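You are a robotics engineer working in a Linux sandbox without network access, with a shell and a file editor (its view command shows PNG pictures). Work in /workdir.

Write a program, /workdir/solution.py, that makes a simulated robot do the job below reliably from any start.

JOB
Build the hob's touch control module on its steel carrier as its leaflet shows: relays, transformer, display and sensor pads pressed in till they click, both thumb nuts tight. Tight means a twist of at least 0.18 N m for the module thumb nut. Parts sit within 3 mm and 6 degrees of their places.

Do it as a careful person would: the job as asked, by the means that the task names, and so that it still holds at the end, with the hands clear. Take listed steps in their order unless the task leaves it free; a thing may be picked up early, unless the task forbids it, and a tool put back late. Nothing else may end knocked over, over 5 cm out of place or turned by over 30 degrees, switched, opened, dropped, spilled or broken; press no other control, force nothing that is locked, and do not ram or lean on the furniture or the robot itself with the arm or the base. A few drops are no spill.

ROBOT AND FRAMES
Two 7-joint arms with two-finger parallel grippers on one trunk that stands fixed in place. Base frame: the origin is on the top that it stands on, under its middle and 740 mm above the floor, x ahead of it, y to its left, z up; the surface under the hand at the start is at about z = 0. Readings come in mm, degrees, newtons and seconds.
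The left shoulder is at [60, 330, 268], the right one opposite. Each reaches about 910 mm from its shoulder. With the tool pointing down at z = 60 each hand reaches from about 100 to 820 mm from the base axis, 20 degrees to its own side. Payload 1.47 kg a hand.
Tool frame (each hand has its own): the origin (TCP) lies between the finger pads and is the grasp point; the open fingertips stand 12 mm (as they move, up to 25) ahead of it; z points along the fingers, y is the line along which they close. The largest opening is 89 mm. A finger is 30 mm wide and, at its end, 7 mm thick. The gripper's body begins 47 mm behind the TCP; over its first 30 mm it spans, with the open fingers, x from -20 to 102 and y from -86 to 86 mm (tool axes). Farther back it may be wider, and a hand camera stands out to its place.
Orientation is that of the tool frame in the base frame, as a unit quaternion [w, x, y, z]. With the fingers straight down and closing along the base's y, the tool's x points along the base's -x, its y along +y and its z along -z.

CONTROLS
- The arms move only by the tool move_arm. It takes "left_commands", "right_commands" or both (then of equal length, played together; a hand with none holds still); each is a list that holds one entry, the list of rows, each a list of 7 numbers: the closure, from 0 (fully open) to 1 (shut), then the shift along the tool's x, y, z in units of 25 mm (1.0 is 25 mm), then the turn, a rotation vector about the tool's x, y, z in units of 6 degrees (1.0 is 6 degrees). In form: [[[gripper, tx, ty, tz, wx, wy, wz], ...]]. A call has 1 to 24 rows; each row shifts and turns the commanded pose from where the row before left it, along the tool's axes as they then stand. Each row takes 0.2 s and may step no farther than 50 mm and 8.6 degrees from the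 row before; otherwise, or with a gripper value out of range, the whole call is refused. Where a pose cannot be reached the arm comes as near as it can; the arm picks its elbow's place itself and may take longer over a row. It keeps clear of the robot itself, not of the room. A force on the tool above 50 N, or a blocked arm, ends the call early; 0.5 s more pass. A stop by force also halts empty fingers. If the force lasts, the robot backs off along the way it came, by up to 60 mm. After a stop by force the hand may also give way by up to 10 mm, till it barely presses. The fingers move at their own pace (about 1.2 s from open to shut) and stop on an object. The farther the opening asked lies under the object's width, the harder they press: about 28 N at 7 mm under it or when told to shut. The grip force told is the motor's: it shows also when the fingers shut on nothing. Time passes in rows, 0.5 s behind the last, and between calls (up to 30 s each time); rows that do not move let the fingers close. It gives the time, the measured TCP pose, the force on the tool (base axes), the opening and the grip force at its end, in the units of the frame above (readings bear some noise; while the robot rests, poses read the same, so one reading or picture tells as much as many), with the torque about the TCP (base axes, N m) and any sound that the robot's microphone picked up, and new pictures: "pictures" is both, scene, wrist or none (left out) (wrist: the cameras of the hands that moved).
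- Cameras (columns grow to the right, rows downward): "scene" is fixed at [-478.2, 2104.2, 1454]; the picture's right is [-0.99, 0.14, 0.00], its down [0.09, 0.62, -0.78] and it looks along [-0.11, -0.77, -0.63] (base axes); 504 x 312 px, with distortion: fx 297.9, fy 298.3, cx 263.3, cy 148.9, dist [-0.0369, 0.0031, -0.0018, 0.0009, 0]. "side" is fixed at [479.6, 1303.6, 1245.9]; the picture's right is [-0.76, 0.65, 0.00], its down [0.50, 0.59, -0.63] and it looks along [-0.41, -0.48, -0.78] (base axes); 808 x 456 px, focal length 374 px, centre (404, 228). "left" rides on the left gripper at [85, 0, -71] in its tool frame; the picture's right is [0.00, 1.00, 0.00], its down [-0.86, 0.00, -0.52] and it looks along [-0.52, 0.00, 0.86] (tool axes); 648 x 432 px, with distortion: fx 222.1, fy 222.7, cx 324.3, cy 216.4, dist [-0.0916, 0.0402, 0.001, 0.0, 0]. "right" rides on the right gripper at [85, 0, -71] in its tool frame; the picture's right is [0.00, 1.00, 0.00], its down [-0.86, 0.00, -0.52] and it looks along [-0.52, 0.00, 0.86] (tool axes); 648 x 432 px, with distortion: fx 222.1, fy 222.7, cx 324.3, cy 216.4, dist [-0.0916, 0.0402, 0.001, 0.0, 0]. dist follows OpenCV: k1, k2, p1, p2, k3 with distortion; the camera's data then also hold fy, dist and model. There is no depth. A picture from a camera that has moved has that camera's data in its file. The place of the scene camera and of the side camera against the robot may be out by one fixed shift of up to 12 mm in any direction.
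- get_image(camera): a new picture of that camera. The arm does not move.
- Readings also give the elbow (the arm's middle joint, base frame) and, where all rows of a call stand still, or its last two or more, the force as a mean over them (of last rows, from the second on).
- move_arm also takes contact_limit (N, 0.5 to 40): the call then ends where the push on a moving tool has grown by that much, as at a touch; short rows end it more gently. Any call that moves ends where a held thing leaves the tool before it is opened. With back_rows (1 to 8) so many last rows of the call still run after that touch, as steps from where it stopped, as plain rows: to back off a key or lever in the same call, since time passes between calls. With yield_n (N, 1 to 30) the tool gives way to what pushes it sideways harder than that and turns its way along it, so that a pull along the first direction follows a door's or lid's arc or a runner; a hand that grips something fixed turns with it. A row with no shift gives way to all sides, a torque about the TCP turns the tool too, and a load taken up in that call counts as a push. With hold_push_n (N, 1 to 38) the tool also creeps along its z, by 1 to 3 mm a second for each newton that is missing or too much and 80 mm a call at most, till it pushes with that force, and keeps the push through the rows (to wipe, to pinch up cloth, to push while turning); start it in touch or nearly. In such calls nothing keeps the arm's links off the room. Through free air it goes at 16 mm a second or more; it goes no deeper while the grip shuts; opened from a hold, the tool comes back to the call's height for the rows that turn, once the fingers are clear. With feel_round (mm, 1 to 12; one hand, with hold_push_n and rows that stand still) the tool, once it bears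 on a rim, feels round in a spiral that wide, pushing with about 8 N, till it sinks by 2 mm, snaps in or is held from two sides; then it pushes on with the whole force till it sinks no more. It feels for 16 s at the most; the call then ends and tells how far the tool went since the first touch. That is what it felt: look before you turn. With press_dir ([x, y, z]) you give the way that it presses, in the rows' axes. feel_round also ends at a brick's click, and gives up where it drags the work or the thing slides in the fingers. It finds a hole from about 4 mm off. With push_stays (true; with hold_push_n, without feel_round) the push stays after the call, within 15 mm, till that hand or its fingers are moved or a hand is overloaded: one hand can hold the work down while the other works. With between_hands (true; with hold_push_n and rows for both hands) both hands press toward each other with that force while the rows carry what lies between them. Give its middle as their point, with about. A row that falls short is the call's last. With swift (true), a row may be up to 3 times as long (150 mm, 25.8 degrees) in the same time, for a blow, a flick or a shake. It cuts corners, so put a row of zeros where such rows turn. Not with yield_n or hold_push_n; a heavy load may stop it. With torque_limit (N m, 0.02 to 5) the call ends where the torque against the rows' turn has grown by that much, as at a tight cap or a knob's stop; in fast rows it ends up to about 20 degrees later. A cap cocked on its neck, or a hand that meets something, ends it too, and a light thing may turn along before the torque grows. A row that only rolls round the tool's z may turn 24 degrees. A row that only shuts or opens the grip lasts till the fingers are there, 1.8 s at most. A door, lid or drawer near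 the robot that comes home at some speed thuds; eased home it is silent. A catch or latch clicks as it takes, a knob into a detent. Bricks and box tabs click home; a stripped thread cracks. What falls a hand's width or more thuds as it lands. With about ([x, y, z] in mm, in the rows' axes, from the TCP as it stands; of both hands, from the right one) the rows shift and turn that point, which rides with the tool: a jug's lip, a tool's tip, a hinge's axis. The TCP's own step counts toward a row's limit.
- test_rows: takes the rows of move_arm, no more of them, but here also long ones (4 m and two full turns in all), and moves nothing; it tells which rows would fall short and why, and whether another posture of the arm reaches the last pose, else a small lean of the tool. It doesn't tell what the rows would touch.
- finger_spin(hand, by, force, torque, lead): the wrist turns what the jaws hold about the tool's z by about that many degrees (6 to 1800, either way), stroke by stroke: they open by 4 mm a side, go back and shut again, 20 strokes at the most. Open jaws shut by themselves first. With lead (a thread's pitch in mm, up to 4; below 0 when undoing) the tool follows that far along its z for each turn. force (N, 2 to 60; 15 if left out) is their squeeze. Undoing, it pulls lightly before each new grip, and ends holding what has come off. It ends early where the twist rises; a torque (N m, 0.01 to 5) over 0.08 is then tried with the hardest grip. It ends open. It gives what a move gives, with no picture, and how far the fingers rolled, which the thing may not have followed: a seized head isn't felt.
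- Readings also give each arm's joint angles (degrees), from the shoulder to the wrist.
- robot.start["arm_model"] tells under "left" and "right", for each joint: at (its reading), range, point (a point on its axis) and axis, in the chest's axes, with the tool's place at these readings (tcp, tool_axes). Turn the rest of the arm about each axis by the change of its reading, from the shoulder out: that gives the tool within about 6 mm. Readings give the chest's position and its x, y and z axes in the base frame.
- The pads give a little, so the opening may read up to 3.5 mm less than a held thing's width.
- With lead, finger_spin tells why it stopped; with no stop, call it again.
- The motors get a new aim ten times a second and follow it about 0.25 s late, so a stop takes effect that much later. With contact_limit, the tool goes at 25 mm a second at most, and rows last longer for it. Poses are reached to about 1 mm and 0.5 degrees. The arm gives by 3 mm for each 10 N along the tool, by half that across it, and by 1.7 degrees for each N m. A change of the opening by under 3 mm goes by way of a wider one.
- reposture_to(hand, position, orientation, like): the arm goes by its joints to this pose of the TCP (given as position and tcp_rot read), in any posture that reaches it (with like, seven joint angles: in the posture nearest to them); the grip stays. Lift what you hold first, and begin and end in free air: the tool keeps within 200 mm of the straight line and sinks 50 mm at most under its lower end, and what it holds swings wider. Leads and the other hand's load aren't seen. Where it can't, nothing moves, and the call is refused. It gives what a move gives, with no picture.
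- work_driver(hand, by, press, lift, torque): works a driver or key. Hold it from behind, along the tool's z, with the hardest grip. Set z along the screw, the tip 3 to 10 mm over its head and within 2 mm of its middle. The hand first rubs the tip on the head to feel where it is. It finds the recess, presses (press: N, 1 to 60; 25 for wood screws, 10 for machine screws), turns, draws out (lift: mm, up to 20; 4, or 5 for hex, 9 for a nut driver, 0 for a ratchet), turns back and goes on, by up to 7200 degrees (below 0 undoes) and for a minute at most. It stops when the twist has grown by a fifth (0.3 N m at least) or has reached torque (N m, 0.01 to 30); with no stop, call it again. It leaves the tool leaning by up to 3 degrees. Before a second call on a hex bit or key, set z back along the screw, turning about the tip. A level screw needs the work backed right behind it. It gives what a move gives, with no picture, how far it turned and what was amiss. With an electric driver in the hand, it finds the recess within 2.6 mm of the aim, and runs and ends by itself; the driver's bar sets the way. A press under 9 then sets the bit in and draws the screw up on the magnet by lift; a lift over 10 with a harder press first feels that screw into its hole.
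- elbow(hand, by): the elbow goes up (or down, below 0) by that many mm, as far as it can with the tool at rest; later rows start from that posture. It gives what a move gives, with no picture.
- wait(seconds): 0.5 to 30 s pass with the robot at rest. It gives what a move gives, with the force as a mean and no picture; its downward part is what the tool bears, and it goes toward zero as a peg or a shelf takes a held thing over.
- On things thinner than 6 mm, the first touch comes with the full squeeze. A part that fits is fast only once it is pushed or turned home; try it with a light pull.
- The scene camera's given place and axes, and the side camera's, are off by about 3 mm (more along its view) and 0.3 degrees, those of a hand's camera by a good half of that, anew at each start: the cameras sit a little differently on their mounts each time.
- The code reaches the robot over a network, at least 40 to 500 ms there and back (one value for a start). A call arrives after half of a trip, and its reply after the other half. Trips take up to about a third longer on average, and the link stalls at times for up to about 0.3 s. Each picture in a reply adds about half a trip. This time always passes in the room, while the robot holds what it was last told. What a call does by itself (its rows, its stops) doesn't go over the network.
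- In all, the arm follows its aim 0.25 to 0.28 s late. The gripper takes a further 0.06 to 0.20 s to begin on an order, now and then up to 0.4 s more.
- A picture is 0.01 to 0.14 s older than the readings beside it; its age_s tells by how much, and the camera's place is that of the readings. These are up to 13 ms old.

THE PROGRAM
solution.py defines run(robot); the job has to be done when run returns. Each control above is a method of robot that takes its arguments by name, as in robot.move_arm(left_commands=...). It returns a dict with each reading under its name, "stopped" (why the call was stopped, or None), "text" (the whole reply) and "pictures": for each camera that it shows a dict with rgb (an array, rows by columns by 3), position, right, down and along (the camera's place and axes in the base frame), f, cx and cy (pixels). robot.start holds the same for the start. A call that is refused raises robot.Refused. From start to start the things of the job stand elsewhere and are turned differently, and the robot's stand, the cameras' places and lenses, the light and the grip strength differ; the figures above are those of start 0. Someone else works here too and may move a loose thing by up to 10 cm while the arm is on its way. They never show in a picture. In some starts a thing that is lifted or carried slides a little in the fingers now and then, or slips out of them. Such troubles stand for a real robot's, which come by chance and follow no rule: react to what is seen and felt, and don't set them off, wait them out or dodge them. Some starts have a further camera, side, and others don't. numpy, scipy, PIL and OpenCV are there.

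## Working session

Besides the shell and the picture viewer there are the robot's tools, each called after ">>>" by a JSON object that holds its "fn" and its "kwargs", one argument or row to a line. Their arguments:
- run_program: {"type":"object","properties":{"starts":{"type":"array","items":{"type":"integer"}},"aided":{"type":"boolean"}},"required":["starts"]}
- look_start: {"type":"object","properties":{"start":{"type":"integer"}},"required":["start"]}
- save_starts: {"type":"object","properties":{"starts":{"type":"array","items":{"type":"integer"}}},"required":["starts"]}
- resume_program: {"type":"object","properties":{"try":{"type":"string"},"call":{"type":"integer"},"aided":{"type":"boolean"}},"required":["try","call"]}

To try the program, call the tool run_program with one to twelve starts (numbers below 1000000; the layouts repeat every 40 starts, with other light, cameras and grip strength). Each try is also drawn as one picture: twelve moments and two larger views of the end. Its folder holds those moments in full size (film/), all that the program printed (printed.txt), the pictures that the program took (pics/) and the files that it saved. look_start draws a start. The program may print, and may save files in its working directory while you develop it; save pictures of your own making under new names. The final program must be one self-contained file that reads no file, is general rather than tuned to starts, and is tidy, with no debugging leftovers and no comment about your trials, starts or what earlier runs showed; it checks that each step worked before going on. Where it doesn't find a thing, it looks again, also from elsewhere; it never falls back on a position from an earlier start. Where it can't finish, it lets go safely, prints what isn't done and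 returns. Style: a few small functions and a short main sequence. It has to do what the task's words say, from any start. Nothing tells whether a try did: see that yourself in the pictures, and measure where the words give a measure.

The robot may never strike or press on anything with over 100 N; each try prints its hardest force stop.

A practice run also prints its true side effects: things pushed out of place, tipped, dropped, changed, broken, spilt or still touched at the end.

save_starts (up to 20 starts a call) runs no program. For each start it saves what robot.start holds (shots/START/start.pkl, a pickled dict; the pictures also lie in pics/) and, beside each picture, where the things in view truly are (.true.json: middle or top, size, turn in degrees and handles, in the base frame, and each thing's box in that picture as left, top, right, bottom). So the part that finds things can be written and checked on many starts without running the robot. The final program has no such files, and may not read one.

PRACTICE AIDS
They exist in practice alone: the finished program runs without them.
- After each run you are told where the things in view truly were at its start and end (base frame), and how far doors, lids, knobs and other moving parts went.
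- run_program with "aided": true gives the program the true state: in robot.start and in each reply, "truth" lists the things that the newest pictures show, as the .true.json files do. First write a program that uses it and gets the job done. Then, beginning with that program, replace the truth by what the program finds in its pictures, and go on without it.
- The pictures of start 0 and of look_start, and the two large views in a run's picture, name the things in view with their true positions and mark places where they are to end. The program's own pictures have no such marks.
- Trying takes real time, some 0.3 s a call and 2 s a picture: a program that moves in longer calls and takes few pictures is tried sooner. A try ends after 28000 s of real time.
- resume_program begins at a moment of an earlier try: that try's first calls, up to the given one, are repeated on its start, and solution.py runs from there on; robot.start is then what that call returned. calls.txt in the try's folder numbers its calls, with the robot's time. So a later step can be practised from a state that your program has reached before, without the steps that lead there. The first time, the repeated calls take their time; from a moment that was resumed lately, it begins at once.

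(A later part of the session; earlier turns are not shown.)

View /workdir/runs/054_start130/film.png

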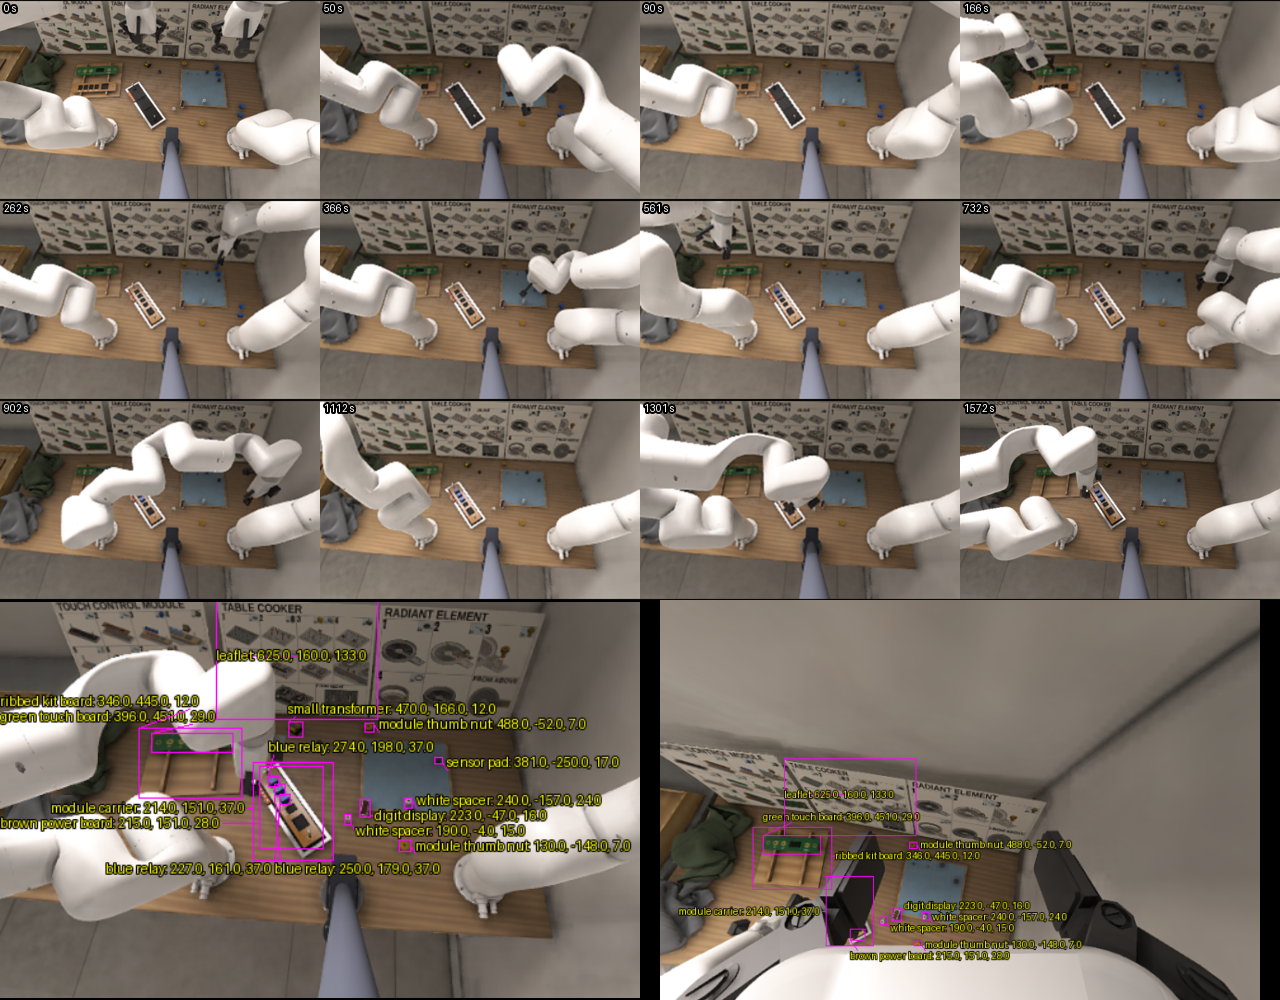

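View /workdir/runs/054_start157/film.png

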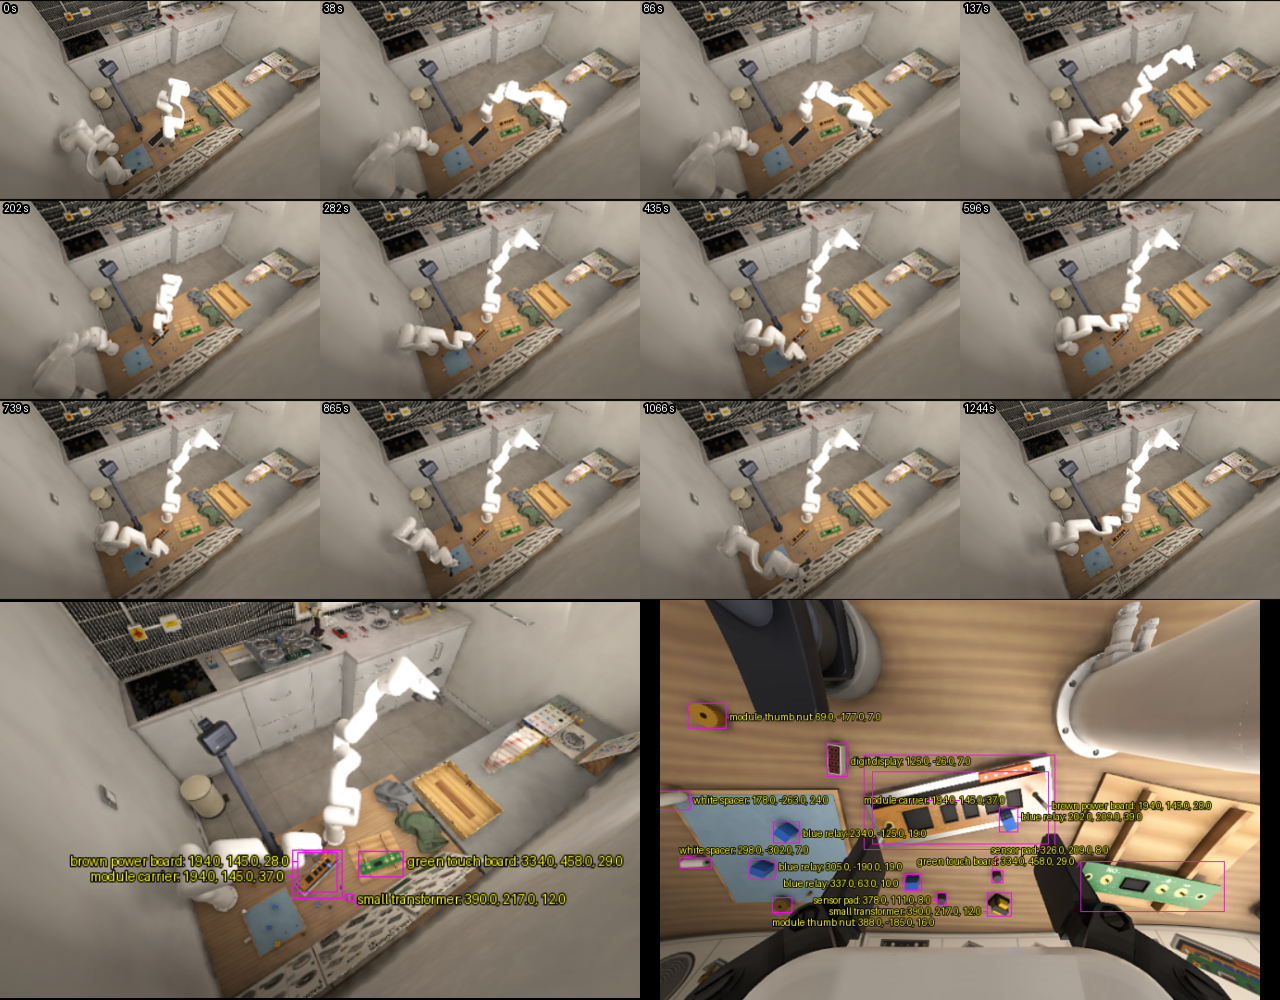

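View /workdir/runs/054_start127/film.png

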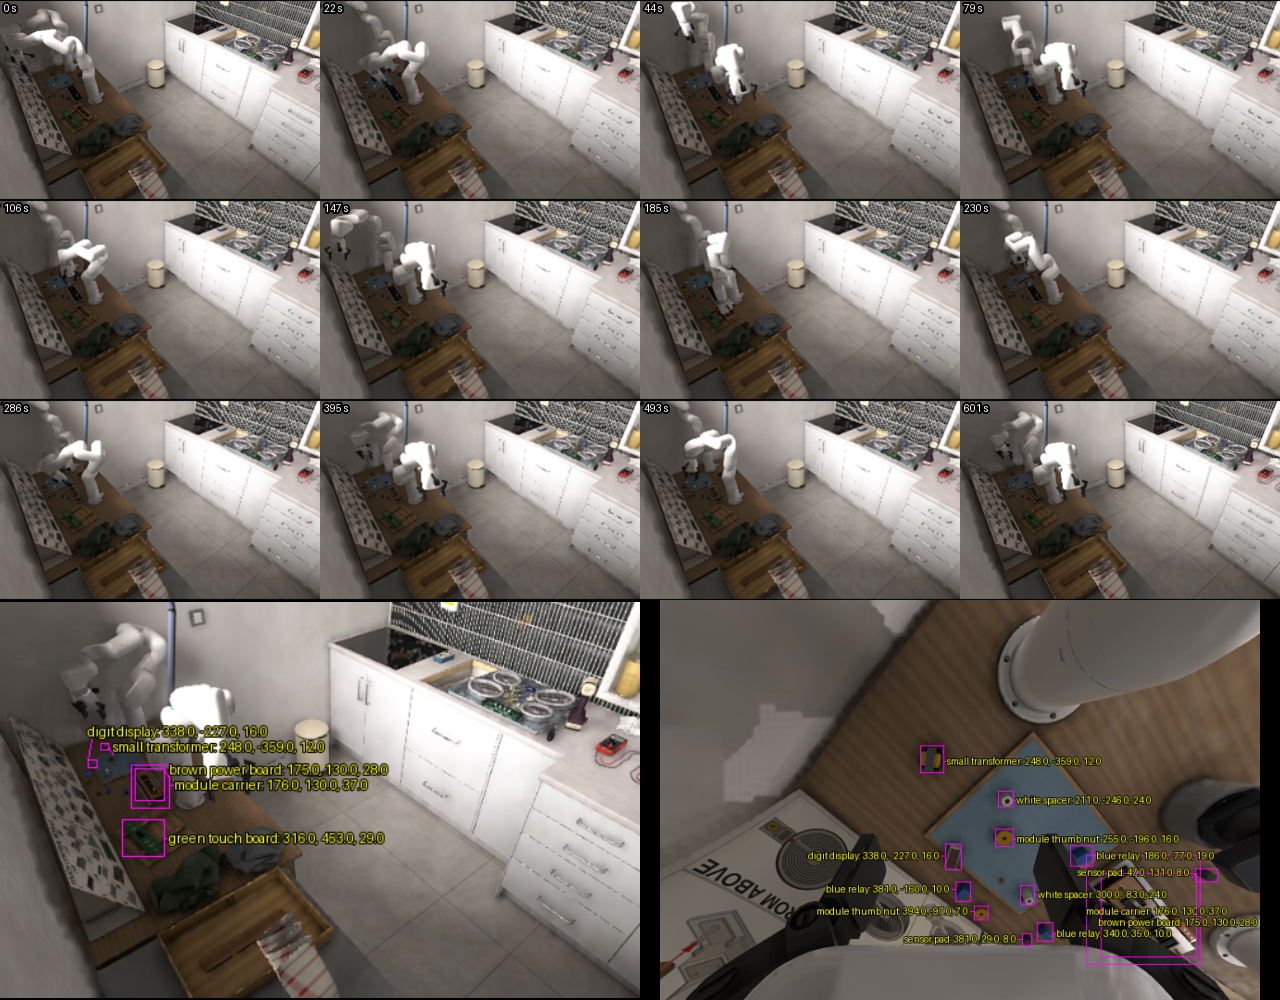

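```bash
cd /workdir; cat src/c_arm.py; ls runs/054_start127; ls runs/054_start127/pics | tr '\n' ' ' | cut -c1-1500; echo; cat runs/054_start127/pics/$(ls runs/054_start127/pics | grep json | tail -1)
```

```text
# ---------------------------------------------------------------- moving an arm

TRAVEL_HEIGHT, CARRYING_LEG = 92, 70
RESTS = {"left": (-80, 30, 0, 40, 0, 80, 0), "right": (80, -5, -70, 50, 0, 90, 0)}


def backed(tool, rise):
    """The pose drawn back by that height: in the plane of the fingers, and toward the side to which the hand leans."""
    way = UP - .6 * tool[:3, 2] * (1, 1, 0)
    way -= tool[:3, 1] * (way @ tool[:3, 1])
    return pose(rise * way / way[2]) @ tool


def above(tool, gap, load=()):
    """The pose drawn back till the hand and its load are at the height of travel."""
    lowest = apply(tool, [*hand_points(round(gap), 100), *load])[:, 2].min()
    return backed(tool, max(0, TRAVEL_HEIGHT + 6 - lowest))


class Arm:
    def __init__(self, cell, name):
        self.cell, self.name = cell, name
        self.chain = Chain(cell.robot.start, name)
        self.rest, self.aim, self.grip = np.array(RESTS[name], float), self.pose, 0.0
        self.held, self.source, self.clicked, self.parked, self.setbacks = None, None, False, False, 0
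        self.mount, self.offsets = np.zeros(6), []

    def read(self, key):
        return np.array(self.cell.reply[f"{self.name}_{key}"], float)

    @property
    def pose(self):
        return pose(self.read("position"), Rotation.from_quat(np.roll(self.read("tcp_rot"), -1)).as_matrix())

    @property
    def joints(self):
        return self.read("joint angles")

    @property
    def gap(self):
        return float(self.read("finger_gap"))

    @property
    def load(self):
        """The corners of what the hand holds, in the tool's frame."""
        return apply(self.held.pose, self.held.kind.corners) if self.held else np.zeros((0, 3))

    @property
    def extent(self):
        return np.vstack([self.load, (0, 0, fingertip(self.gap))])

    @property
    def other(self):
        return next(arm for arm in self.cell.arms if arm is not self)

    def rest_from(self, tool):
        """A posture out of the way, with the shoulder turned so that it leaves room for the other wrist at that pose."""
        rests = np.vstack([self.rest, RESTS[self.name] + np.outer((0, 15, 30, 45, 60), (-1, 0, 1, 0, 0, 0, 0))])
        middles, radii = self.chain.balls(rests, WIDEST)
        gaps = (norm(middles - apply(tool, (0, 0, -220)), axis=-1) - radii).min(1)
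        return rests[np.argmax(np.minimum(gaps, 130))]

    def clearance(self, postures, gap, other_posture):
        """How far the arm stays from the room and from the robot itself."""
        middles, radii = self.chain.balls(postures, gap)
        others = np.broadcast_to(self.other.chain.balls(other_posture[None], WIDEST)[0], middles.shape)

        def apart(mine, theirs, among):
            gaps = norm(middles[:, mine, None] - among[:, None, theirs], axis=-1) - radii[mine, None] - radii[theirs]
            return gaps.min((1, 2))

        room = np.minimum((self.cell.room.clearance(middles) - radii)[:, 6:].min(1) - 8,
                          (middles[..., 2] - radii)[:, 12:22].min(1) - 80)
        return room, np.minimum(apart(np.s_[12:], np.s_[:], others), apart(np.s_[20:], np.s_[:12], middles)) - 26

    def plan(self, gap, *tools):
        """Postures for the first pose from which the others can be reached too, with their costs, the best first.

        The robot refuses to touch itself, so the margin for that may shrink when a step has to be tried again.
        """
        postures, good = self.chain.inverse(tools[0], np.vstack([self.chain.guesses(tools[0]), self.joints]))
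        first = postures = (postures[good] + 180) % 360 - 180
        strain, rest = np.zeros(len(first)), self.other.rest_from(tools[-1])
        for tool in tools:
            if len(first) == 0:
                return []
            postures, reached = self.chain.inverse(tool, postures)
            (room, body), slack = self.clearance(postures, gap, rest), self.chain.slack(postures)
            elbow, poise = self.chain.forward(postures)[2][:, 3, 2], self.chain.poise(postures)
            strain = np.maximum(strain, np.maximum(0, 40 - room) / 10 + np.maximum(0, 20 - body) / 6
                                + np.maximum(0, 25 - slack) / 6 + np.maximum(0, 40 - poise) / 6 + (600 - elbow) / 100
                                + np.abs(postures[:, 4]) / 100 + np.abs(postures[:, 2]) / 200)
            good = reached & (room > 0) & (body > -2 * self.cell.retries) & (slack > 4)
            first, postures, strain = first[good], postures[good], strain[good]
        return sorted(zip(strain + np.abs(first - self.joints).sum(1) / 500, first), key=lambda plan: plan[0])

    def cost(self, gap, *tools):
        return min((cost for cost, _ in self.plan(gap, *tools)), default=np.inf)

    def margins(self, postures):
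        """By how much the arm, the hand and its load keep clear of everything, each with its margin taken off."""
        place, turn = self.chain.forward(postures)[:2]
        hand = place[:, None] + np.vstack([hand_points(round(self.gap), 100), self.extent]) @ turn.transpose(0, 2, 1)
        room, body = self.clearance(postures, self.gap, self.other.joints)
        columns = [norm((hand[:, -len(self.extent):] - arm.chain.base)[..., :2], axis=-1).min(1) for arm in self.cell.arms]
        return np.stack([room - 10, body - 4, self.cell.room.clearance(hand).min(1) - 20, np.minimum(*columns) - 70,
                         hand[..., 2].min(1) - TRAVEL_HEIGHT, place[:, 0] + 100, self.chain.slack(postures) - 3], 1)

    def level_ways(self, start, end):
        """Ways in short legs on which the tool neither rises nor swings, the straightest first."""
        places, turns = self.chain.forward(np.array([start, end]))[:2]
        count = int(max(norm(places[1] - places[0]) / CARRYING_LEG, np.abs(end - start).max() / 45)) + 2
        postures, tools = np.linspace(start, end, count), np.tile(np.eye(4), (count, 1, 1))
        turn = self.chain.forward(postures)[1]
        tools[:, :3, :3] = spin(np.degrees(np.cross(turn[..., 2], np.linspace(*turns[..., 2], count)))) @ turn
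        for rise, bow in product((5, 20, 45), (0, 40, -40, 80, 130)):
            tools[:, :3, 3] = np.linspace(*places, count) + np.outer(np.sin(np.linspace(0, np.pi, count)), (bow, 0, rise))
            way, reached = self.chain.inverse(tools, postures)
            if reached.all() and np.abs(np.diff(way, axis=0)).max() < 60:
                yield list(way)

    def detours(self, start, end, spare):
        """Ways by the joints: the direct one, then some by way of a random posture, then some bent round what is in the way."""
        def misses(stops):
            way = [start, *stops.reshape(-1, 7), end]
            return np.r_[np.minimum(spare(way, 8) - 8, 0).ravel(), np.diff(way, axis=0).ravel() / 50]

        chance = self.cell.chance
        yield [start, end]
        for spread in np.linspace(0, 40, 200):
            yield [start, start + (end - start) * chance.uniform(.2, .8) + chance.normal(size=7) * spread, end]
        for _ in range(6):
            noise = chance.normal(size=(150, 3, 7)) * chance.uniform(size=(150, 1, 1)) * (15, 10, 20, 10, 60, 30, 40)
            guess = min(start + np.outer((.1, .5, .9), end - start) + noise, key=lambda stops: norm(misses(stops)))
            yield [start, *least_squares(misses, guess.ravel(), max_nfev=20).x.reshape(-1, 7), end]

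    def ways(self, end):
        """Series of postures that lead to the given one through free air, the simplest first. A load is carried level."""
        def spare(way, count):
            return self.margins(np.vstack([np.linspace(a, b, count) for a, b in zip(way, way[1:])])) - least

        def is_free(way):
            return all(spare(way, count).min() >= 0 for count in (4, int(np.abs(np.diff(way, axis=0)).max() / 4) + 5))

        least = np.minimum(self.margins(np.array([self.joints, end])).min(0) - 2, 0)
        if self.held:
            yield from islice(filter(is_free, self.level_ways(self.joints, end)), 1)
        yield from filter(is_free, self.detours(self.joints, end, spare))

    def legs(self, start, end):
        """Cuts a move of the joints into legs on which the tool keeps near the straight line; short ones for a load."""
        places = self.chain.forward(np.linspace(start, end, 15))[0]
        bulge = norm(places - np.linspace(places[0], places[-1], 15), axis=1).max()
        too_long = self.held and norm(np.diff(places, axis=0), axis=1).sum() > 1.6 * CARRYING_LEG
        if bulge < 130 and places[:, 2].min() > min(places[0, 2], places[-1, 2]) - 30 and not too_long:
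            return [end]
        return self.legs(start, (start + end) / 2) + self.legs((start + end) / 2, end)

    def heed(self, reply, aim):
        """Takes in the reply to a call that was to end at that pose. Tells whether it got there without a stop."""
        self.cell.reply, stop = reply, reply["stopped"]
        self.aim, self.parked = self.pose if stop or aim is None else aim, False
        self.clicked |= "heard: snap" in reply["text"]
        if stop and "left the tool" in stop:
            self.held = self.other.held = None
            raise Trouble("a part has slipped out of the hand")
        return not stop

    def reposture(self, posture):
        place, turn = (values[0] for values in self.chain.forward(posture[None])[:2])
        quaternion = np.roll(Rotation.from_matrix(turn).as_quat(), 1)
        if not self.heed(self.cell.robot.reposture_to(hand=self.name, position=place.tolist(), orientation=quaternion.tolist(),
                                                      like=posture.tolist()), pose(place, turn)):
            raise Trouble(f"the {self.name} arm was stopped on its way")

    def swing(self, posture):
        """Goes to a posture by the joints. Tells whether there was a way."""
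        for attempt in range(3):
            way = next(islice(self.ways(posture), attempt, None), None)
            try:
                for start, end in zip(way or (), (way or ())[1:]):
                    for leg in self.legs(start, end):
                        self.reposture(leg)
                return way is not None
            except self.cell.robot.Refused:
                continue
        return False

    def park(self, rest):
        if not (self.parked and (rest == self.rest).all() or self.swing(rest)):
            raise Trouble(f"the {self.name} arm found no way to its rest")
        self.parked, self.rest = True, rest

    def travel(self, tool, *then):
        """Goes to a pose in free air, in a posture that suits the poses that are to follow. Tells whether it could."""
        self.other.park(self.other.rest_from([tool, *then][-1]))
        tried = []
        for _, posture in self.plan(self.gap, tool, *then):
            if len(tried) < 4 and all(np.abs(posture - other).max() > 20 for other in tried):
                if self.swing(posture):
                    return True
                tried.append(posture)
        return False

    def approach(self, tool, *then):
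        """Goes to free air above a pose. Tells whether it could, and the pose is in reach from there."""
        if not self.travel(above(tool, self.gap, self.load), tool, *then):
            return False
        return "every row is in reach" in self.cell.robot.test_rows(**self.commands(self.rows(tool, 30)))["text"]

    def commands(self, rows):
        return {f"{self.name}_commands": [[[self.grip, *map(float, row)] for row in rows]]}

    def rows(self, tool, step):
        """Rows that lead straight to a pose."""
        shift, twist = tool[:3, 3] - self.aim[:3, 3], spin_vector(self.aim[:3, :3].T @ tool[:3, :3])
        count = min(int(max(norm(shift) / step, norm(twist) / 8)) + 1, 23)
        return [np.r_[(self.aim[:3, :3] @ spin(twist * row / count)).T @ shift / 25, twist / 6] / count
                for row in range(count)] + [np.zeros(6)]

    def play(self, rows, aim, **options):
        return self.heed(self.cell.robot.move_arm(**self.commands(rows), **options), aim)

    def move(self, tool, step=30, **options):
        """Goes straight to a pose. Tells whether it got there without a stop."""
        return self.play(self.rows(tool, step), tool, **options)

    def lower(self, by, limit):
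        """Goes straight down till it touches something. Tells whether it went all the way."""
        return self.move(raised(self.aim, -by), 4, contact_limit=limit)

    def settle(self, tool):
        """Goes to a pose nearby, and makes up for what the arm then lacks."""
        for _ in range(4):
            if np.abs(apply(tool, self.extent) - apply(self.pose, self.extent))[:, :2].max() < .35:
                return
            if not self.move(tool @ inv(self.pose) @ self.aim, 6, contact_limit=8):
                raise Trouble(f"the {self.name} hand met something")

    def jaws(self, gap):
        self.grip = float(np.clip(1 - gap / WIDEST, 0, 1))
        self.play([np.zeros(6)], self.aim)

    def press(self, force, **options):
        self.play(np.zeros((4, 6)), None, hold_push_n=force, **options)

    def lift(self):
        """Goes straight up, till the hand and its load are above everything on the table."""
        tool = above(self.aim, self.gap, self.load)
        return tool[2, 3] < self.aim[2, 3] + 2 or self.move(tool)

    def view(self):
        """The picture that came with the last reply."""
        picture = self.cell.reply["pictures"][self.name]
        given = pose(picture["position"], np.stack([picture[axis] for axis in ("right", "down", "along")], 1))
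        given[:3, :3] = Rotation.from_matrix(given[:3, :3]).as_matrix()
        self.offsets.append((given @ inv(CAMERA) - self.pose)[:3, 3])
        return View(picture, pose(-np.mean(self.offsets, 0)) @ given @ inv(CAMERA), self.gap, self.mount)

    def look(self):
        self.play([np.zeros(6)], self.aim, pictures="wrist")
        return self.view()


calls.txt
film
film.png
pics
printed.txt
solution.py
000_left.json 000_left.png 000_right.json 000_right.png 000_scene.json 000_scene.png 000_side.json 000_side.png 009_left.json 009_left.png 012_left.json 012_left.png 016_left.json 016_left.png 020_left.json 020_left.png 024_left.json 024_left.png 028_left.json 028_left.png 037_right.json 037_right.png 041_right.json 041_right.png 045_right.json 045_right.png 048_right.json 048_right.png 052_right.json 052_right.png 058_right.json 058_right.png 062_right.json 062_right.png 071_left.json 071_left.png 075_left.json 075_left.png 079_left.json 079_left.png 083_left.json 083_left.png 092_right.json 092_right.png 095_right.json 095_right.png 103_left.json 103_left.png 106_left.json 106_left.png 110_left.json 110_left.png 116_left.json 116_left.png 121_left.json 121_left.png 146_left.json 146_left.png 151_left.json 151_left.png 155_left.json 155_left.png 161_left.json 161_left.png 164_left.json 164_left.png 174_left.json 174_left.png 176_left.json 176_left.png 183_left.json 183_left.png 186_left.json 186_left.png 190_left.json 190_left.png 193_left.json 193_left.png 196_left.json 196_left.png 200_left.json 200_left.png 207_right.json 207_right.png 211_right.json 211_right.png 214_right.json 214_right.png 217_right.json 217_right.png 225_left.json 225_left.png 228_left.json 228_left.png 231_left.json 231_left.png 235_left.json 235_left.png 238_left.json 238_left.png 241_left.json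 241_left.png 249_right.json 249_right.png 252_right.json 252_right.png 255_right.json 255_right.png 259_ri

{"position": [192.5, -356.6, 302.1], "right": [-0.7062, 0.708, -0.0012], "down": [0.6699, 0.6689, 0.3222], "along": [0.2289, 0.2267, -0.9467], "f": 222.1, "cx": 324.3, "cy": 216.4, "fy": 222.7, "dist": [-0.0916, 0.0402, 0.001, 0.0, 0], "model": "radial", "age_s": 0.025}
```

```bash
cd /workdir; cat src/d_view.py src/b_hand.py; cat dev/off.py dev/build.py; nproc
```

```text
# ---------------------------------------------------------------- pictures and outlines

WOOD, WIDE_SEARCH, LEVEL = (-.42, .03, -.7), (7, 4, 2.5, 1.5, 1.5), (3, 3, 0, 0, 0, 1.5)


@lru_cache
def mounted_camera(*mount):
    return CAMERA @ pose(mount[:3], spin(mount[3:]))


def opened(mask, size):
    kernel = np.ones((size, size), np.uint8)
    return cv2.dilate(cv2.erode(mask.astype(np.uint8), kernel), kernel, anchor=((size - 1) // 2,) * 2) > 0


def is_wood(blue, green, light):
    return (-.4 < blue) & (blue < .17) & (np.abs(green) < .12)


def is_mat(blue, green, light):
    return (.62 < blue) & (blue < .92) & (np.abs(green) < .06)


def is_blue(blue, green, light):
    return (blue > .92) | (blue > .5) & (green < -.07)


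def is_yellow(blue, green, light):
    return (blue < -.4) & (green > .15)


def is_grey(blue, green, light):
    return (blue < .7) & (green < .15)


def is_black(blue, green, light):
    return (np.abs(blue - .4) < .2) & (np.abs(green) < .12) & (light < -.4)


def is_brown(blue, green, light):
    return (blue < -.25) & (0.02 < green) & (green < .2)


def is_green(blue, green, light):
    return (blue > .35) & (green > .2)


def is_not_blue(blue, green, light):
    return blue < .8


def hidden(eye, frame, solids, points, grow):
    """Which points lie behind the boxes that bound the given solids."""
    eye = apply(inv(frame), eye)
    sight = apply(inv(frame), points) - eye + 1e-9
    behind = np.zeros(len(points), bool)
    for solid in solids:
        low, high = (solid.min(0) - grow - eye) / sight, (solid.max(0) + grow - eye) / sight
        enter, leave = np.minimum(low, high).max(1), np.maximum(low, high).min(1)
        behind |= (enter < leave) & (enter < .998) & (leave > 0)
    return behind


class View:
    """A picture from a hand's camera. The mount, a correction of the camera's place, is shared with the arm."""

    def __init__(self, picture, tool, gap, mount):
        self.image, self.tool, self.gap, self.mount = picture["rgb"].astype(np.float32), tool, gap, mount
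        self.matrix = np.array([[picture["f"], 0, picture["cx"] - .5], [0, picture["fy"], picture["cy"] - .5], [0, 0, 1]])
        self.distortion = np.array(picture["dist"], float)

    @cached_property
    def tones(self):
        """How much bluer, greener and lighter than the table's wood each pixel is, as logarithms."""
        colours = np.log(cv2.GaussianBlur(self.image, (0, 0), .6) + 4)
        white = np.median(colours[405:, 260:390], (0, 1))
        red, green, blue = np.moveaxis(colours - white, -1, 0)
        tones = np.stack([blue - red, green - (red + blue) / 2, (red + green + blue) / 3], -1)
        wood = tones[(np.abs(tones - WOOD) < (.22, .08, 1.2)).all(-1)]
        return tones - np.median(np.vstack([wood, [WOOD] * 500]), 0).astype(np.float32)

    @cached_property
    def foreground(self):
        """What is neither wood nor mat."""
        return opened(~opened(self.where(is_wood), 3) & ~opened(self.where(is_mat), 3), 4)

    @cached_property
    def black(self):
        """What is far darker than its surroundings."""
        light = np.clip(128 + 40 * self.tones[..., 2], 0, 255).astype(np.uint8)
        return opened(light < cv2.medianBlur(light, 101) - 36.0, 5)

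    @cached_property
    def ground(self):
        """Where each pixel's ray meets the table's plane."""
        rays = self.rays(np.stack(np.meshgrid(np.arange(1.5, 648, 4), np.arange(1.5, 432, 4)), -1)).reshape(108, 162, 3)
        return cv2.resize(self.eye + rays * self.eye[2] / np.maximum(-rays[..., 2:], 1e-3), (648, 432))

    @cached_property
    def clear(self):
        """Which pixels the gripper leaves free."""
        frame = np.zeros(self.image.shape[:2], bool)
        frame[2:372, 2:-2] = True
        return frame & ~self.covered(self.tool, [skin(solid, 12) for solid in finger_solids(self.gap)], 0)

    def where(self, test):
        return test(*np.moveaxis(self.tones, -1, 0))

    def covered(self, frame, solids, grow):
        """The pixels on which the solids show."""
        mask = np.zeros(self.image.shape[:2], np.uint8)
        for solid in solids:
            cv2.fillConvexPoly(mask, cv2.convexHull(np.round(self.project(apply(frame, solid))).astype(np.int32)), 1)
        return cv2.dilate(mask, np.ones((2 * grow + 1,) * 2)) > 0

    def pick(self, image, points):
        """The image's values where the points show; zero outside it."""
        pixels = self.project(points).astype(np.float32)
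        return cv2.remap(image.astype(np.float32), pixels[..., 0], pixels[..., 1], cv2.INTER_LINEAR)

    @property
    def camera(self):
        return self.tool @ mounted_camera(*self.mount)

    @property
    def eye(self):
        return self.camera[:3, 3]

    def project(self, points):
        seen = apply(inv(self.camera), points)
        xy = seen[..., :2] / np.maximum(seen[..., 2:], 1)
        r2 = np.minimum((xy ** 2).sum(-1, keepdims=True), 9)
        k1, k2, p1, p2, k3 = self.distortion
        xy = xy * (1 + r2 * (k1 + r2 * (k2 + r2 * k3)) + 2 * (xy @ [p2, p1])[..., None]) + r2 * [p2, p1]
        return xy * np.diag(self.matrix)[:2] + self.matrix[:2, 2]

    def rays(self, pixels):
        pixels = np.array(pixels, float).reshape(-1, 1, 2)
        xy = cv2.undistortPointsIter(pixels, self.matrix, self.distortion, None, None, (3, 40, 1e-6))[:, 0]
        return np.c_[xy, np.ones(len(xy))] @ self.camera[:3, :3].T

    def sample(self, pixels, image=None):
        pixels = pixels.astype(np.float32)
        return cv2.remap(self.image if image is None else image, pixels[..., 0], pixels[..., 1],
                         cv2.INTER_CUBIC, borderMode=cv2.BORDER_REPLICATE)

    def shows(self, points):
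        pixels = self.project(points)
        inside = (pixels > 4).all(1) & (pixels < (643, 372)).all(1)
        return inside & ~hidden(self.eye, self.tool, finger_solids(self.gap), points, 1.5)

    def outline(self, frame, solids, blockers=()):
        """Points along the visible outlines of the solids, in their frame, and the normals there in the picture."""
        rims = [solid[cv2.convexHull(self.project(apply(frame, solid)).astype(np.float32), returnPoints=False)[:, 0]]
                for solid in solids]
        starts, ways = np.vstack(rims), np.vstack([np.roll(rim, -1, 0) - rim for rim in rims])
        along = self.project(apply(frame, starts + ways)) - self.project(apply(frame, starts))
        lengths = norm(along, axis=1)
        counts = np.clip(lengths / 3, lengths > .8, 25).astype(int)
        sides = np.repeat(np.arange(len(counts)), counts)
        shares = (np.arange(len(sides)) - (np.cumsum(counts) - counts)[sides] + .5) / counts[sides]
        points = starts[sides] + shares[:, None] * ways[sides]
        places, owners = apply(frame, points), np.repeat(np.arange(len(rims)), [len(rim) for rim in rims])[sides]
        seen = self.shows(places)
        for index, solid in enumerate(solids):
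            if np.ptp(solid, axis=0).all():
                seen &= ~hidden(self.eye, frame, [solid], places, -.1) | (owners == index)
        for thing in blockers:
            seen &= ~hidden(self.eye, thing.pose, thing.solids, places, .5)
        return points[seen], (along[sides, ::-1] * (1, -1) / lengths[sides, None])[seen]

    def edges(self, pixels, normals, reach):
        """The nearest strong edge across each pixel, and whether there is one."""
        steps = np.arange(-reach - 1, reach + 1.01, .25)
        colours = self.sample(pixels[:, None] + steps[:, None] * normals[:, None])
        slopes, steps = norm(colours[:, 4:] - colours[:, :-4], axis=2), steps[3:-3]
        peaks = (slopes[:, 1:-1] >= slopes[:, :-2]) & (slopes[:, 1:-1] > slopes[:, 2:])
        best = np.argmax(peaks * slopes[:, 1:-1] * np.exp(-.5 * (steps / reach) ** 2), 1)
        before, top, after = (slopes[np.arange(len(best)), best + k] for k in range(3))
        finer = np.clip((before - after) / np.minimum(2 * (before - 2 * top + after), -1e-6), -1, 1)
        return pixels + (steps[best] + finer / 4)[:, None] * normals, peaks.any(1) & (top > 5)


def fit(views, frame, solids, slack, reaches=(4, 2.5, 1.5, 1.5), axes=np.eye(3), blockers=(), calibrate=False):
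    """Moves the solids' outlines onto the edges in the views. Gives the pose and the share of outline that fits.

    The slack says how far the pose may be off along and about the axes. With calibrate, the mount is fitted too.
    """
    if not views:
        return frame, 0.0
    mount, values = views[0].mount.copy(), np.zeros(12 if calibrate else 6)

    def moved(values):
        if calibrate:
            views[0].mount[:] = mount + values[6:] * (2, 2, 3, .25, .25, .25)
        change = values[:6] * slack
        return pose(frame[:3, 3] + axes @ change[:3], spin(axes @ change[3:]) @ frame[:3, :3])

    def misses(values):
        now = moved(values)
        return np.concatenate([((view.project(apply(now, points)) - edges) * normals).sum(1)
                               for view, points, edges, normals in matches])

    for reach in reaches:
        now, matches, total = moved(values), [], 0
        for view in views:
            points, normals = view.outline(now, solids, blockers)
            if len(points):
                edges, found = view.edges(view.project(apply(now, points)), normals, reach)
                matches.append((view, points[found], edges[found], normals[found]))
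                total += len(points)
        if total < 12:
            return moved(0 * values), 0.0
        errors, step = misses(values), 0 * values
        slopes = np.stack([(misses(values + .01 * unit) - errors) / .01 for unit in np.eye(len(values))])
        for _ in range(8):
            weighted = slopes / (1 + ((errors + step @ slopes) / (.2 * reach + .1)) ** 2)
            step = -np.linalg.solve(weighted @ slopes.T + np.eye(len(values)), weighted @ errors + values)
        values = values + step
    return moved(values), np.exp(-.5 * (misses(values) / .5) ** 2).sum() / total
# ---------------------------------------------------------------- the hand and the table

WIDEST, LEAST_WRIST_BEND = 89, 18
CAMERA = pose((85, 0, -71), spin((0, -31.13, 0)) @ spin((0, 0, 90)))


def fingertip(gap):
    """How far the fingertips stand ahead of the TCP."""
    return np.sqrt(55 ** 2 - ((gap - 16) / 2) ** 2) - 29.7


def finger_solids(gap):
    end = fingertip(gap)
    pieces = ((31, 7, 18, 18), (32, 13, 30, 47), (36, 40, 37, 75))
    return [box((40, 120 + gap * .6, 35), (0, 0, -82))] + [
        box((wide, thick, long), (0, side * (gap + thick) / 2, end - back))
        for wide, thick, long, back in pieces for side in (-1, 1)]


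@lru_cache
def hand_points(gap, step):
    body = [box((40, 30, 40), (88, 0, -104)), box((76, 104, 95), (0, 0, -155)), box((24, 36, 38), (-44, 0, -121)),
            box((80, 80, 130), (0, 0, -285))]
    return np.vstack([skin(solid, step) for solid in finger_solids(gap)] + [skin(solid, 2 * step) for solid in body])


class Relief:
    """The height of whatever stands on the table, on a grid."""
    CORNER, CELL, SHAPE = np.array([-200, -900]), 1.5, (640, 1200)

    def __init__(self, things, margin):
        self.heights = np.zeros(self.SHAPE, np.float32)
        solids = [apply(thing.pose, solid) for thing in things for solid in thing.solids]
        for solid in sorted(solids, key=lambda corners: corners[:, 2].max()):
            rim = cv2.convexHull(np.round(self.cells(solid)).astype(np.int32))
            cv2.fillConvexPoly(self.heights, rim[..., ::-1].copy(), float(solid[:, 2].max()))
        size = 2 * round(margin / self.CELL) + 1
        self.heights = cv2.dilate(self.heights, cv2.getStructuringElement(cv2.MORPH_ELLIPSE, (size, size)))

    def cells(self, points):
        return (points[..., :2] - self.CORNER) / self.CELL

    def under(self, points):
        cells = np.clip(np.round(self.cells(points)).astype(int), 0, np.array(self.SHAPE) - 1)
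        return self.heights[cells[..., 0], cells[..., 1]]

    def clearance(self, points):
        return (points[..., 2] - self.under(points)).min(-1)


@dataclass
class Room:
    """The wall on the right and the foot of the leaflet, which leans back; also the trunk's pole, foot and plate."""
    wall: float
    front: float

    def clearance(self, points):
        x, y, z = np.moveaxis(points, -1, 0)
        leaflet = (self.front + 0.51 * np.minimum(z, 380) - x) * 0.89
        plate = norm(np.maximum([x - 75, np.abs(y) - 28, np.abs(z - 97) - 11], 0), axis=0)
        foot = norm(np.maximum([np.hypot(x, y) - 50, z - 90], 0), axis=0)
        return np.min([y - self.wall, leaflet, plate, foot, np.hypot(x + 45, y) - 28], 0)


class Chain:
    """An arm's kinematics, for many postures at once."""

    def __init__(self, start, name):
        model, chest = start["arm_model"][name], np.array(start["chest position"])
        self.rest, self.limits = np.array(model["at"]), np.array(model["range"])
        self.limits[5, 0] = LEAST_WRIST_BEND
        self.axes = np.array(model["axis"]) / norm(model["axis"], axis=1, keepdims=True)
        self.points = np.array(model["point"]) + chest
        self.tool = pose(np.array(model["tcp"]) + chest, np.array(model["tool_axes"]).T)
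        self.base = self.points[0] * (1, 1, 0)

    def forward(self, postures):
        """The tool's place and axes, and a point on each joint's axis with that axis."""
        cross = np.cross(np.eye(3), self.axes[:, None])
        angles = np.radians(postures - self.rest)[..., None, None]
        turns = np.eye(3) + np.sin(angles) * cross + (1 - np.cos(angles)) * (cross @ cross)
        turn, shift, points, axes = np.tile(np.eye(3), (len(postures), 1, 1)), 0, [], []
        for joint in range(7):
            points.append(turn @ self.points[joint] + shift)
            axes.append(turn @ self.axes[joint])
            turn = turn @ turns[:, joint]
            shift = points[-1] - turn @ self.points[joint]
        return turn @ self.tool[:3, 3] + shift, turn @ self.tool[:3, :3], np.stack(points, 1), np.stack(axes, 1)

    def guesses(self, tool):
        wrist = apply(tool, (0, 0, -247)) - self.base
        bearing = np.degrees(np.arctan2(wrist[1], wrist[0])) * np.sign(self.axes[0, 2])
        return np.array([[bearing - swivel, shoulder, swivel, 130, roll, 70, 0]
                         for swivel in range(-90, 91, 30) for shoulder in (-30, 25) for roll in (-70, 0, 70)], float)

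    def inverse(self, tool, postures):
        """From each of the postures, one that reaches the pose (or its own of several), and whether it does."""
        for _ in range(20):
            place, turn, points, axes = self.forward(postures)
            twist = np.radians(spin_vector(tool[..., :3, :3] @ turn.transpose(0, 2, 1)))
            error = np.hstack([(tool[..., :3, 3] - place) / 300, twist])
            if np.abs(error).max() < 2e-3:
                break
            effect = np.concatenate([np.cross(axes, place[:, None] - points) / 300, axes], 2)
            weights = np.linalg.solve(effect.transpose(0, 2, 1) @ effect + 1e-3 * np.eye(6), error[..., None])
            step = np.degrees(effect @ weights)[..., 0]
            postures = postures + step / np.maximum(1, np.abs(step).max(1, keepdims=True) / 40)
        return postures, np.abs(error).max(1) < 4e-3

    def slack(self, postures):
        return np.minimum(postures - self.limits[:, 0], self.limits[:, 1] - postures).min(1)

    @staticmethod
    def poise(postures):
        """How far the shoulder is from its dead point, near which a small move of the tool swings the elbow wide."""
        return np.hypot(postures[:, 1], np.abs(postures[:, 2]) - 90)

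    def balls(self, postures, gap):
        """Middles and radii of balls that cover the arm, three to a rod, from the column out to the knuckles."""
        place, turn, points, axes = self.forward(postures)
        shoulder, top, elbow, wrist, flange = (points[:, joint] for joint in (1, 2, 3, 5, 6))
        x, y, z = turn.transpose(2, 0, 1)
        up, plate, across = (top - shoulder) * .43, axes[:, 1] * 85, y * (20 + gap / 4)
        forearm = wrist - axes[:, 4] * 190 * np.sign(((wrist - elbow) * axes[:, 4]).sum(1, keepdims=True))
        rods = ((shoulder * (1, 1, .15), shoulder * (1, 1, .75), 48), (shoulder - plate * .65, shoulder + plate, 52),
                (shoulder + plate, shoulder + plate + up, 46), (shoulder + up, top, 52),
                (elbow + axes[:, 3] * 20, elbow - axes[:, 3] * 65, 50), (elbow - axes[:, 3] * 65, forearm - axes[:, 3] * 65, 50),
                (forearm, wrist - axes[:, 5] * 45, 52), (wrist + axes[:, 5] * 20, flange - z * 97, 44),
                (flange - z * 50, place - z * 105, 50), (place - z * 85 + x * 88, place - z * 105 + x * 40, 22),
                (place - z * 70 + across, place - z * 70 - across, 32))
        middles = [a + share * (b - a) for a, b, _ in rods for share in (0, .5, 1)]
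        return np.stack(middles, 1), np.repeat([radius for *_, radius in rods], 3)


"""offline cell from a run's state, with a kinematic stand-in for the robot"""
import sys; _args=sys.argv[1:]; sys.argv=sys.argv[:1]; sys.path.insert(0,'/workdir/dev')
from x import *
import x
KINDS={k.name:k for k in list(vars(x).values()) if isinstance(k,Kind)}
class R:
    class Refused(Exception): pass
def put(a,q,gap=None):
    p,t=(v[0] for v in a.chain.forward(np.array([q],float))[:2]); r=a.cell.reply
    r[a.name+'_joint angles']=list(q); r[a.name+'_position']=p; r[a.name+'_tcp_rot']=np.roll(Rotation.from_matrix(t).as_quat(),1); a.aim=a.pose
    if gap is not None: r[a.name+'_finger_gap']=gap
def from_run(run,n):
    s=int(run.split('start')[1])%40; d=pickle.load(open(f'/workdir/runs/{run}/state{n}.pk','rb'))
    r=R(); r.start=pickle.load(open(f'/workdir/shots/{s}/start.pkl','rb')); c=Cell(r); r.start.update(d['start']); c.arms=[Arm(c,n) for n in ('left','right')]
    c.fixtures=[Thing(OVERHANG,pose()),Thing(FOOT,pose()),*(Thing(COLUMN,pose(a.chain.base)) for a in c.arms)]
    c.room=Room(*d['room']); c.origin=d['origin']; c.fitted=[(KINDS[k],s) for k,s in d['fitted']]
    c.plates={KINDS[k]:Thing(KINDS[k],p) for k,p in d['plates']}; c.parts=[Thing(KINDS[k],p) for k,p in d['parts']]
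    for a in c.arms: put(a,a.rest,89)
    return c
def fake(c,verbose=False):
    def rep(hand,position,orientation,like):
        a=next(a for a in c.arms if a.name==hand); put(a,like); c.calls+=1; c.reply.update(stopped=None,text='')
        if verbose: print('   ',hand,np.round(position),np.round(like))
        return c.reply
    c.calls=0; c.robot.reposture_to=rep; c.robot.test_rows=lambda **k:dict(text='every row is in reach')
"""python dev/build.py [dev]: writes solution.py from src (with dev: plus logging hooks)"""
import glob,sys
src='\n\n\n'.join(open(f).read().strip('\n') for f in sorted(glob.glob('/workdir/src/[a-z]_*.py')))+'\n'
if 'dev' in sys.argv: src+='\n\n'+open('/workdir/dev/hooks.py').read().replace("json.load(open('/workdir/dev/cfg.json'))",open('/workdir/dev/cfg.json').read().strip())
open('/workdir/solution.py','w').write(src); print(len(src.split('\n')),'lines')
2
```

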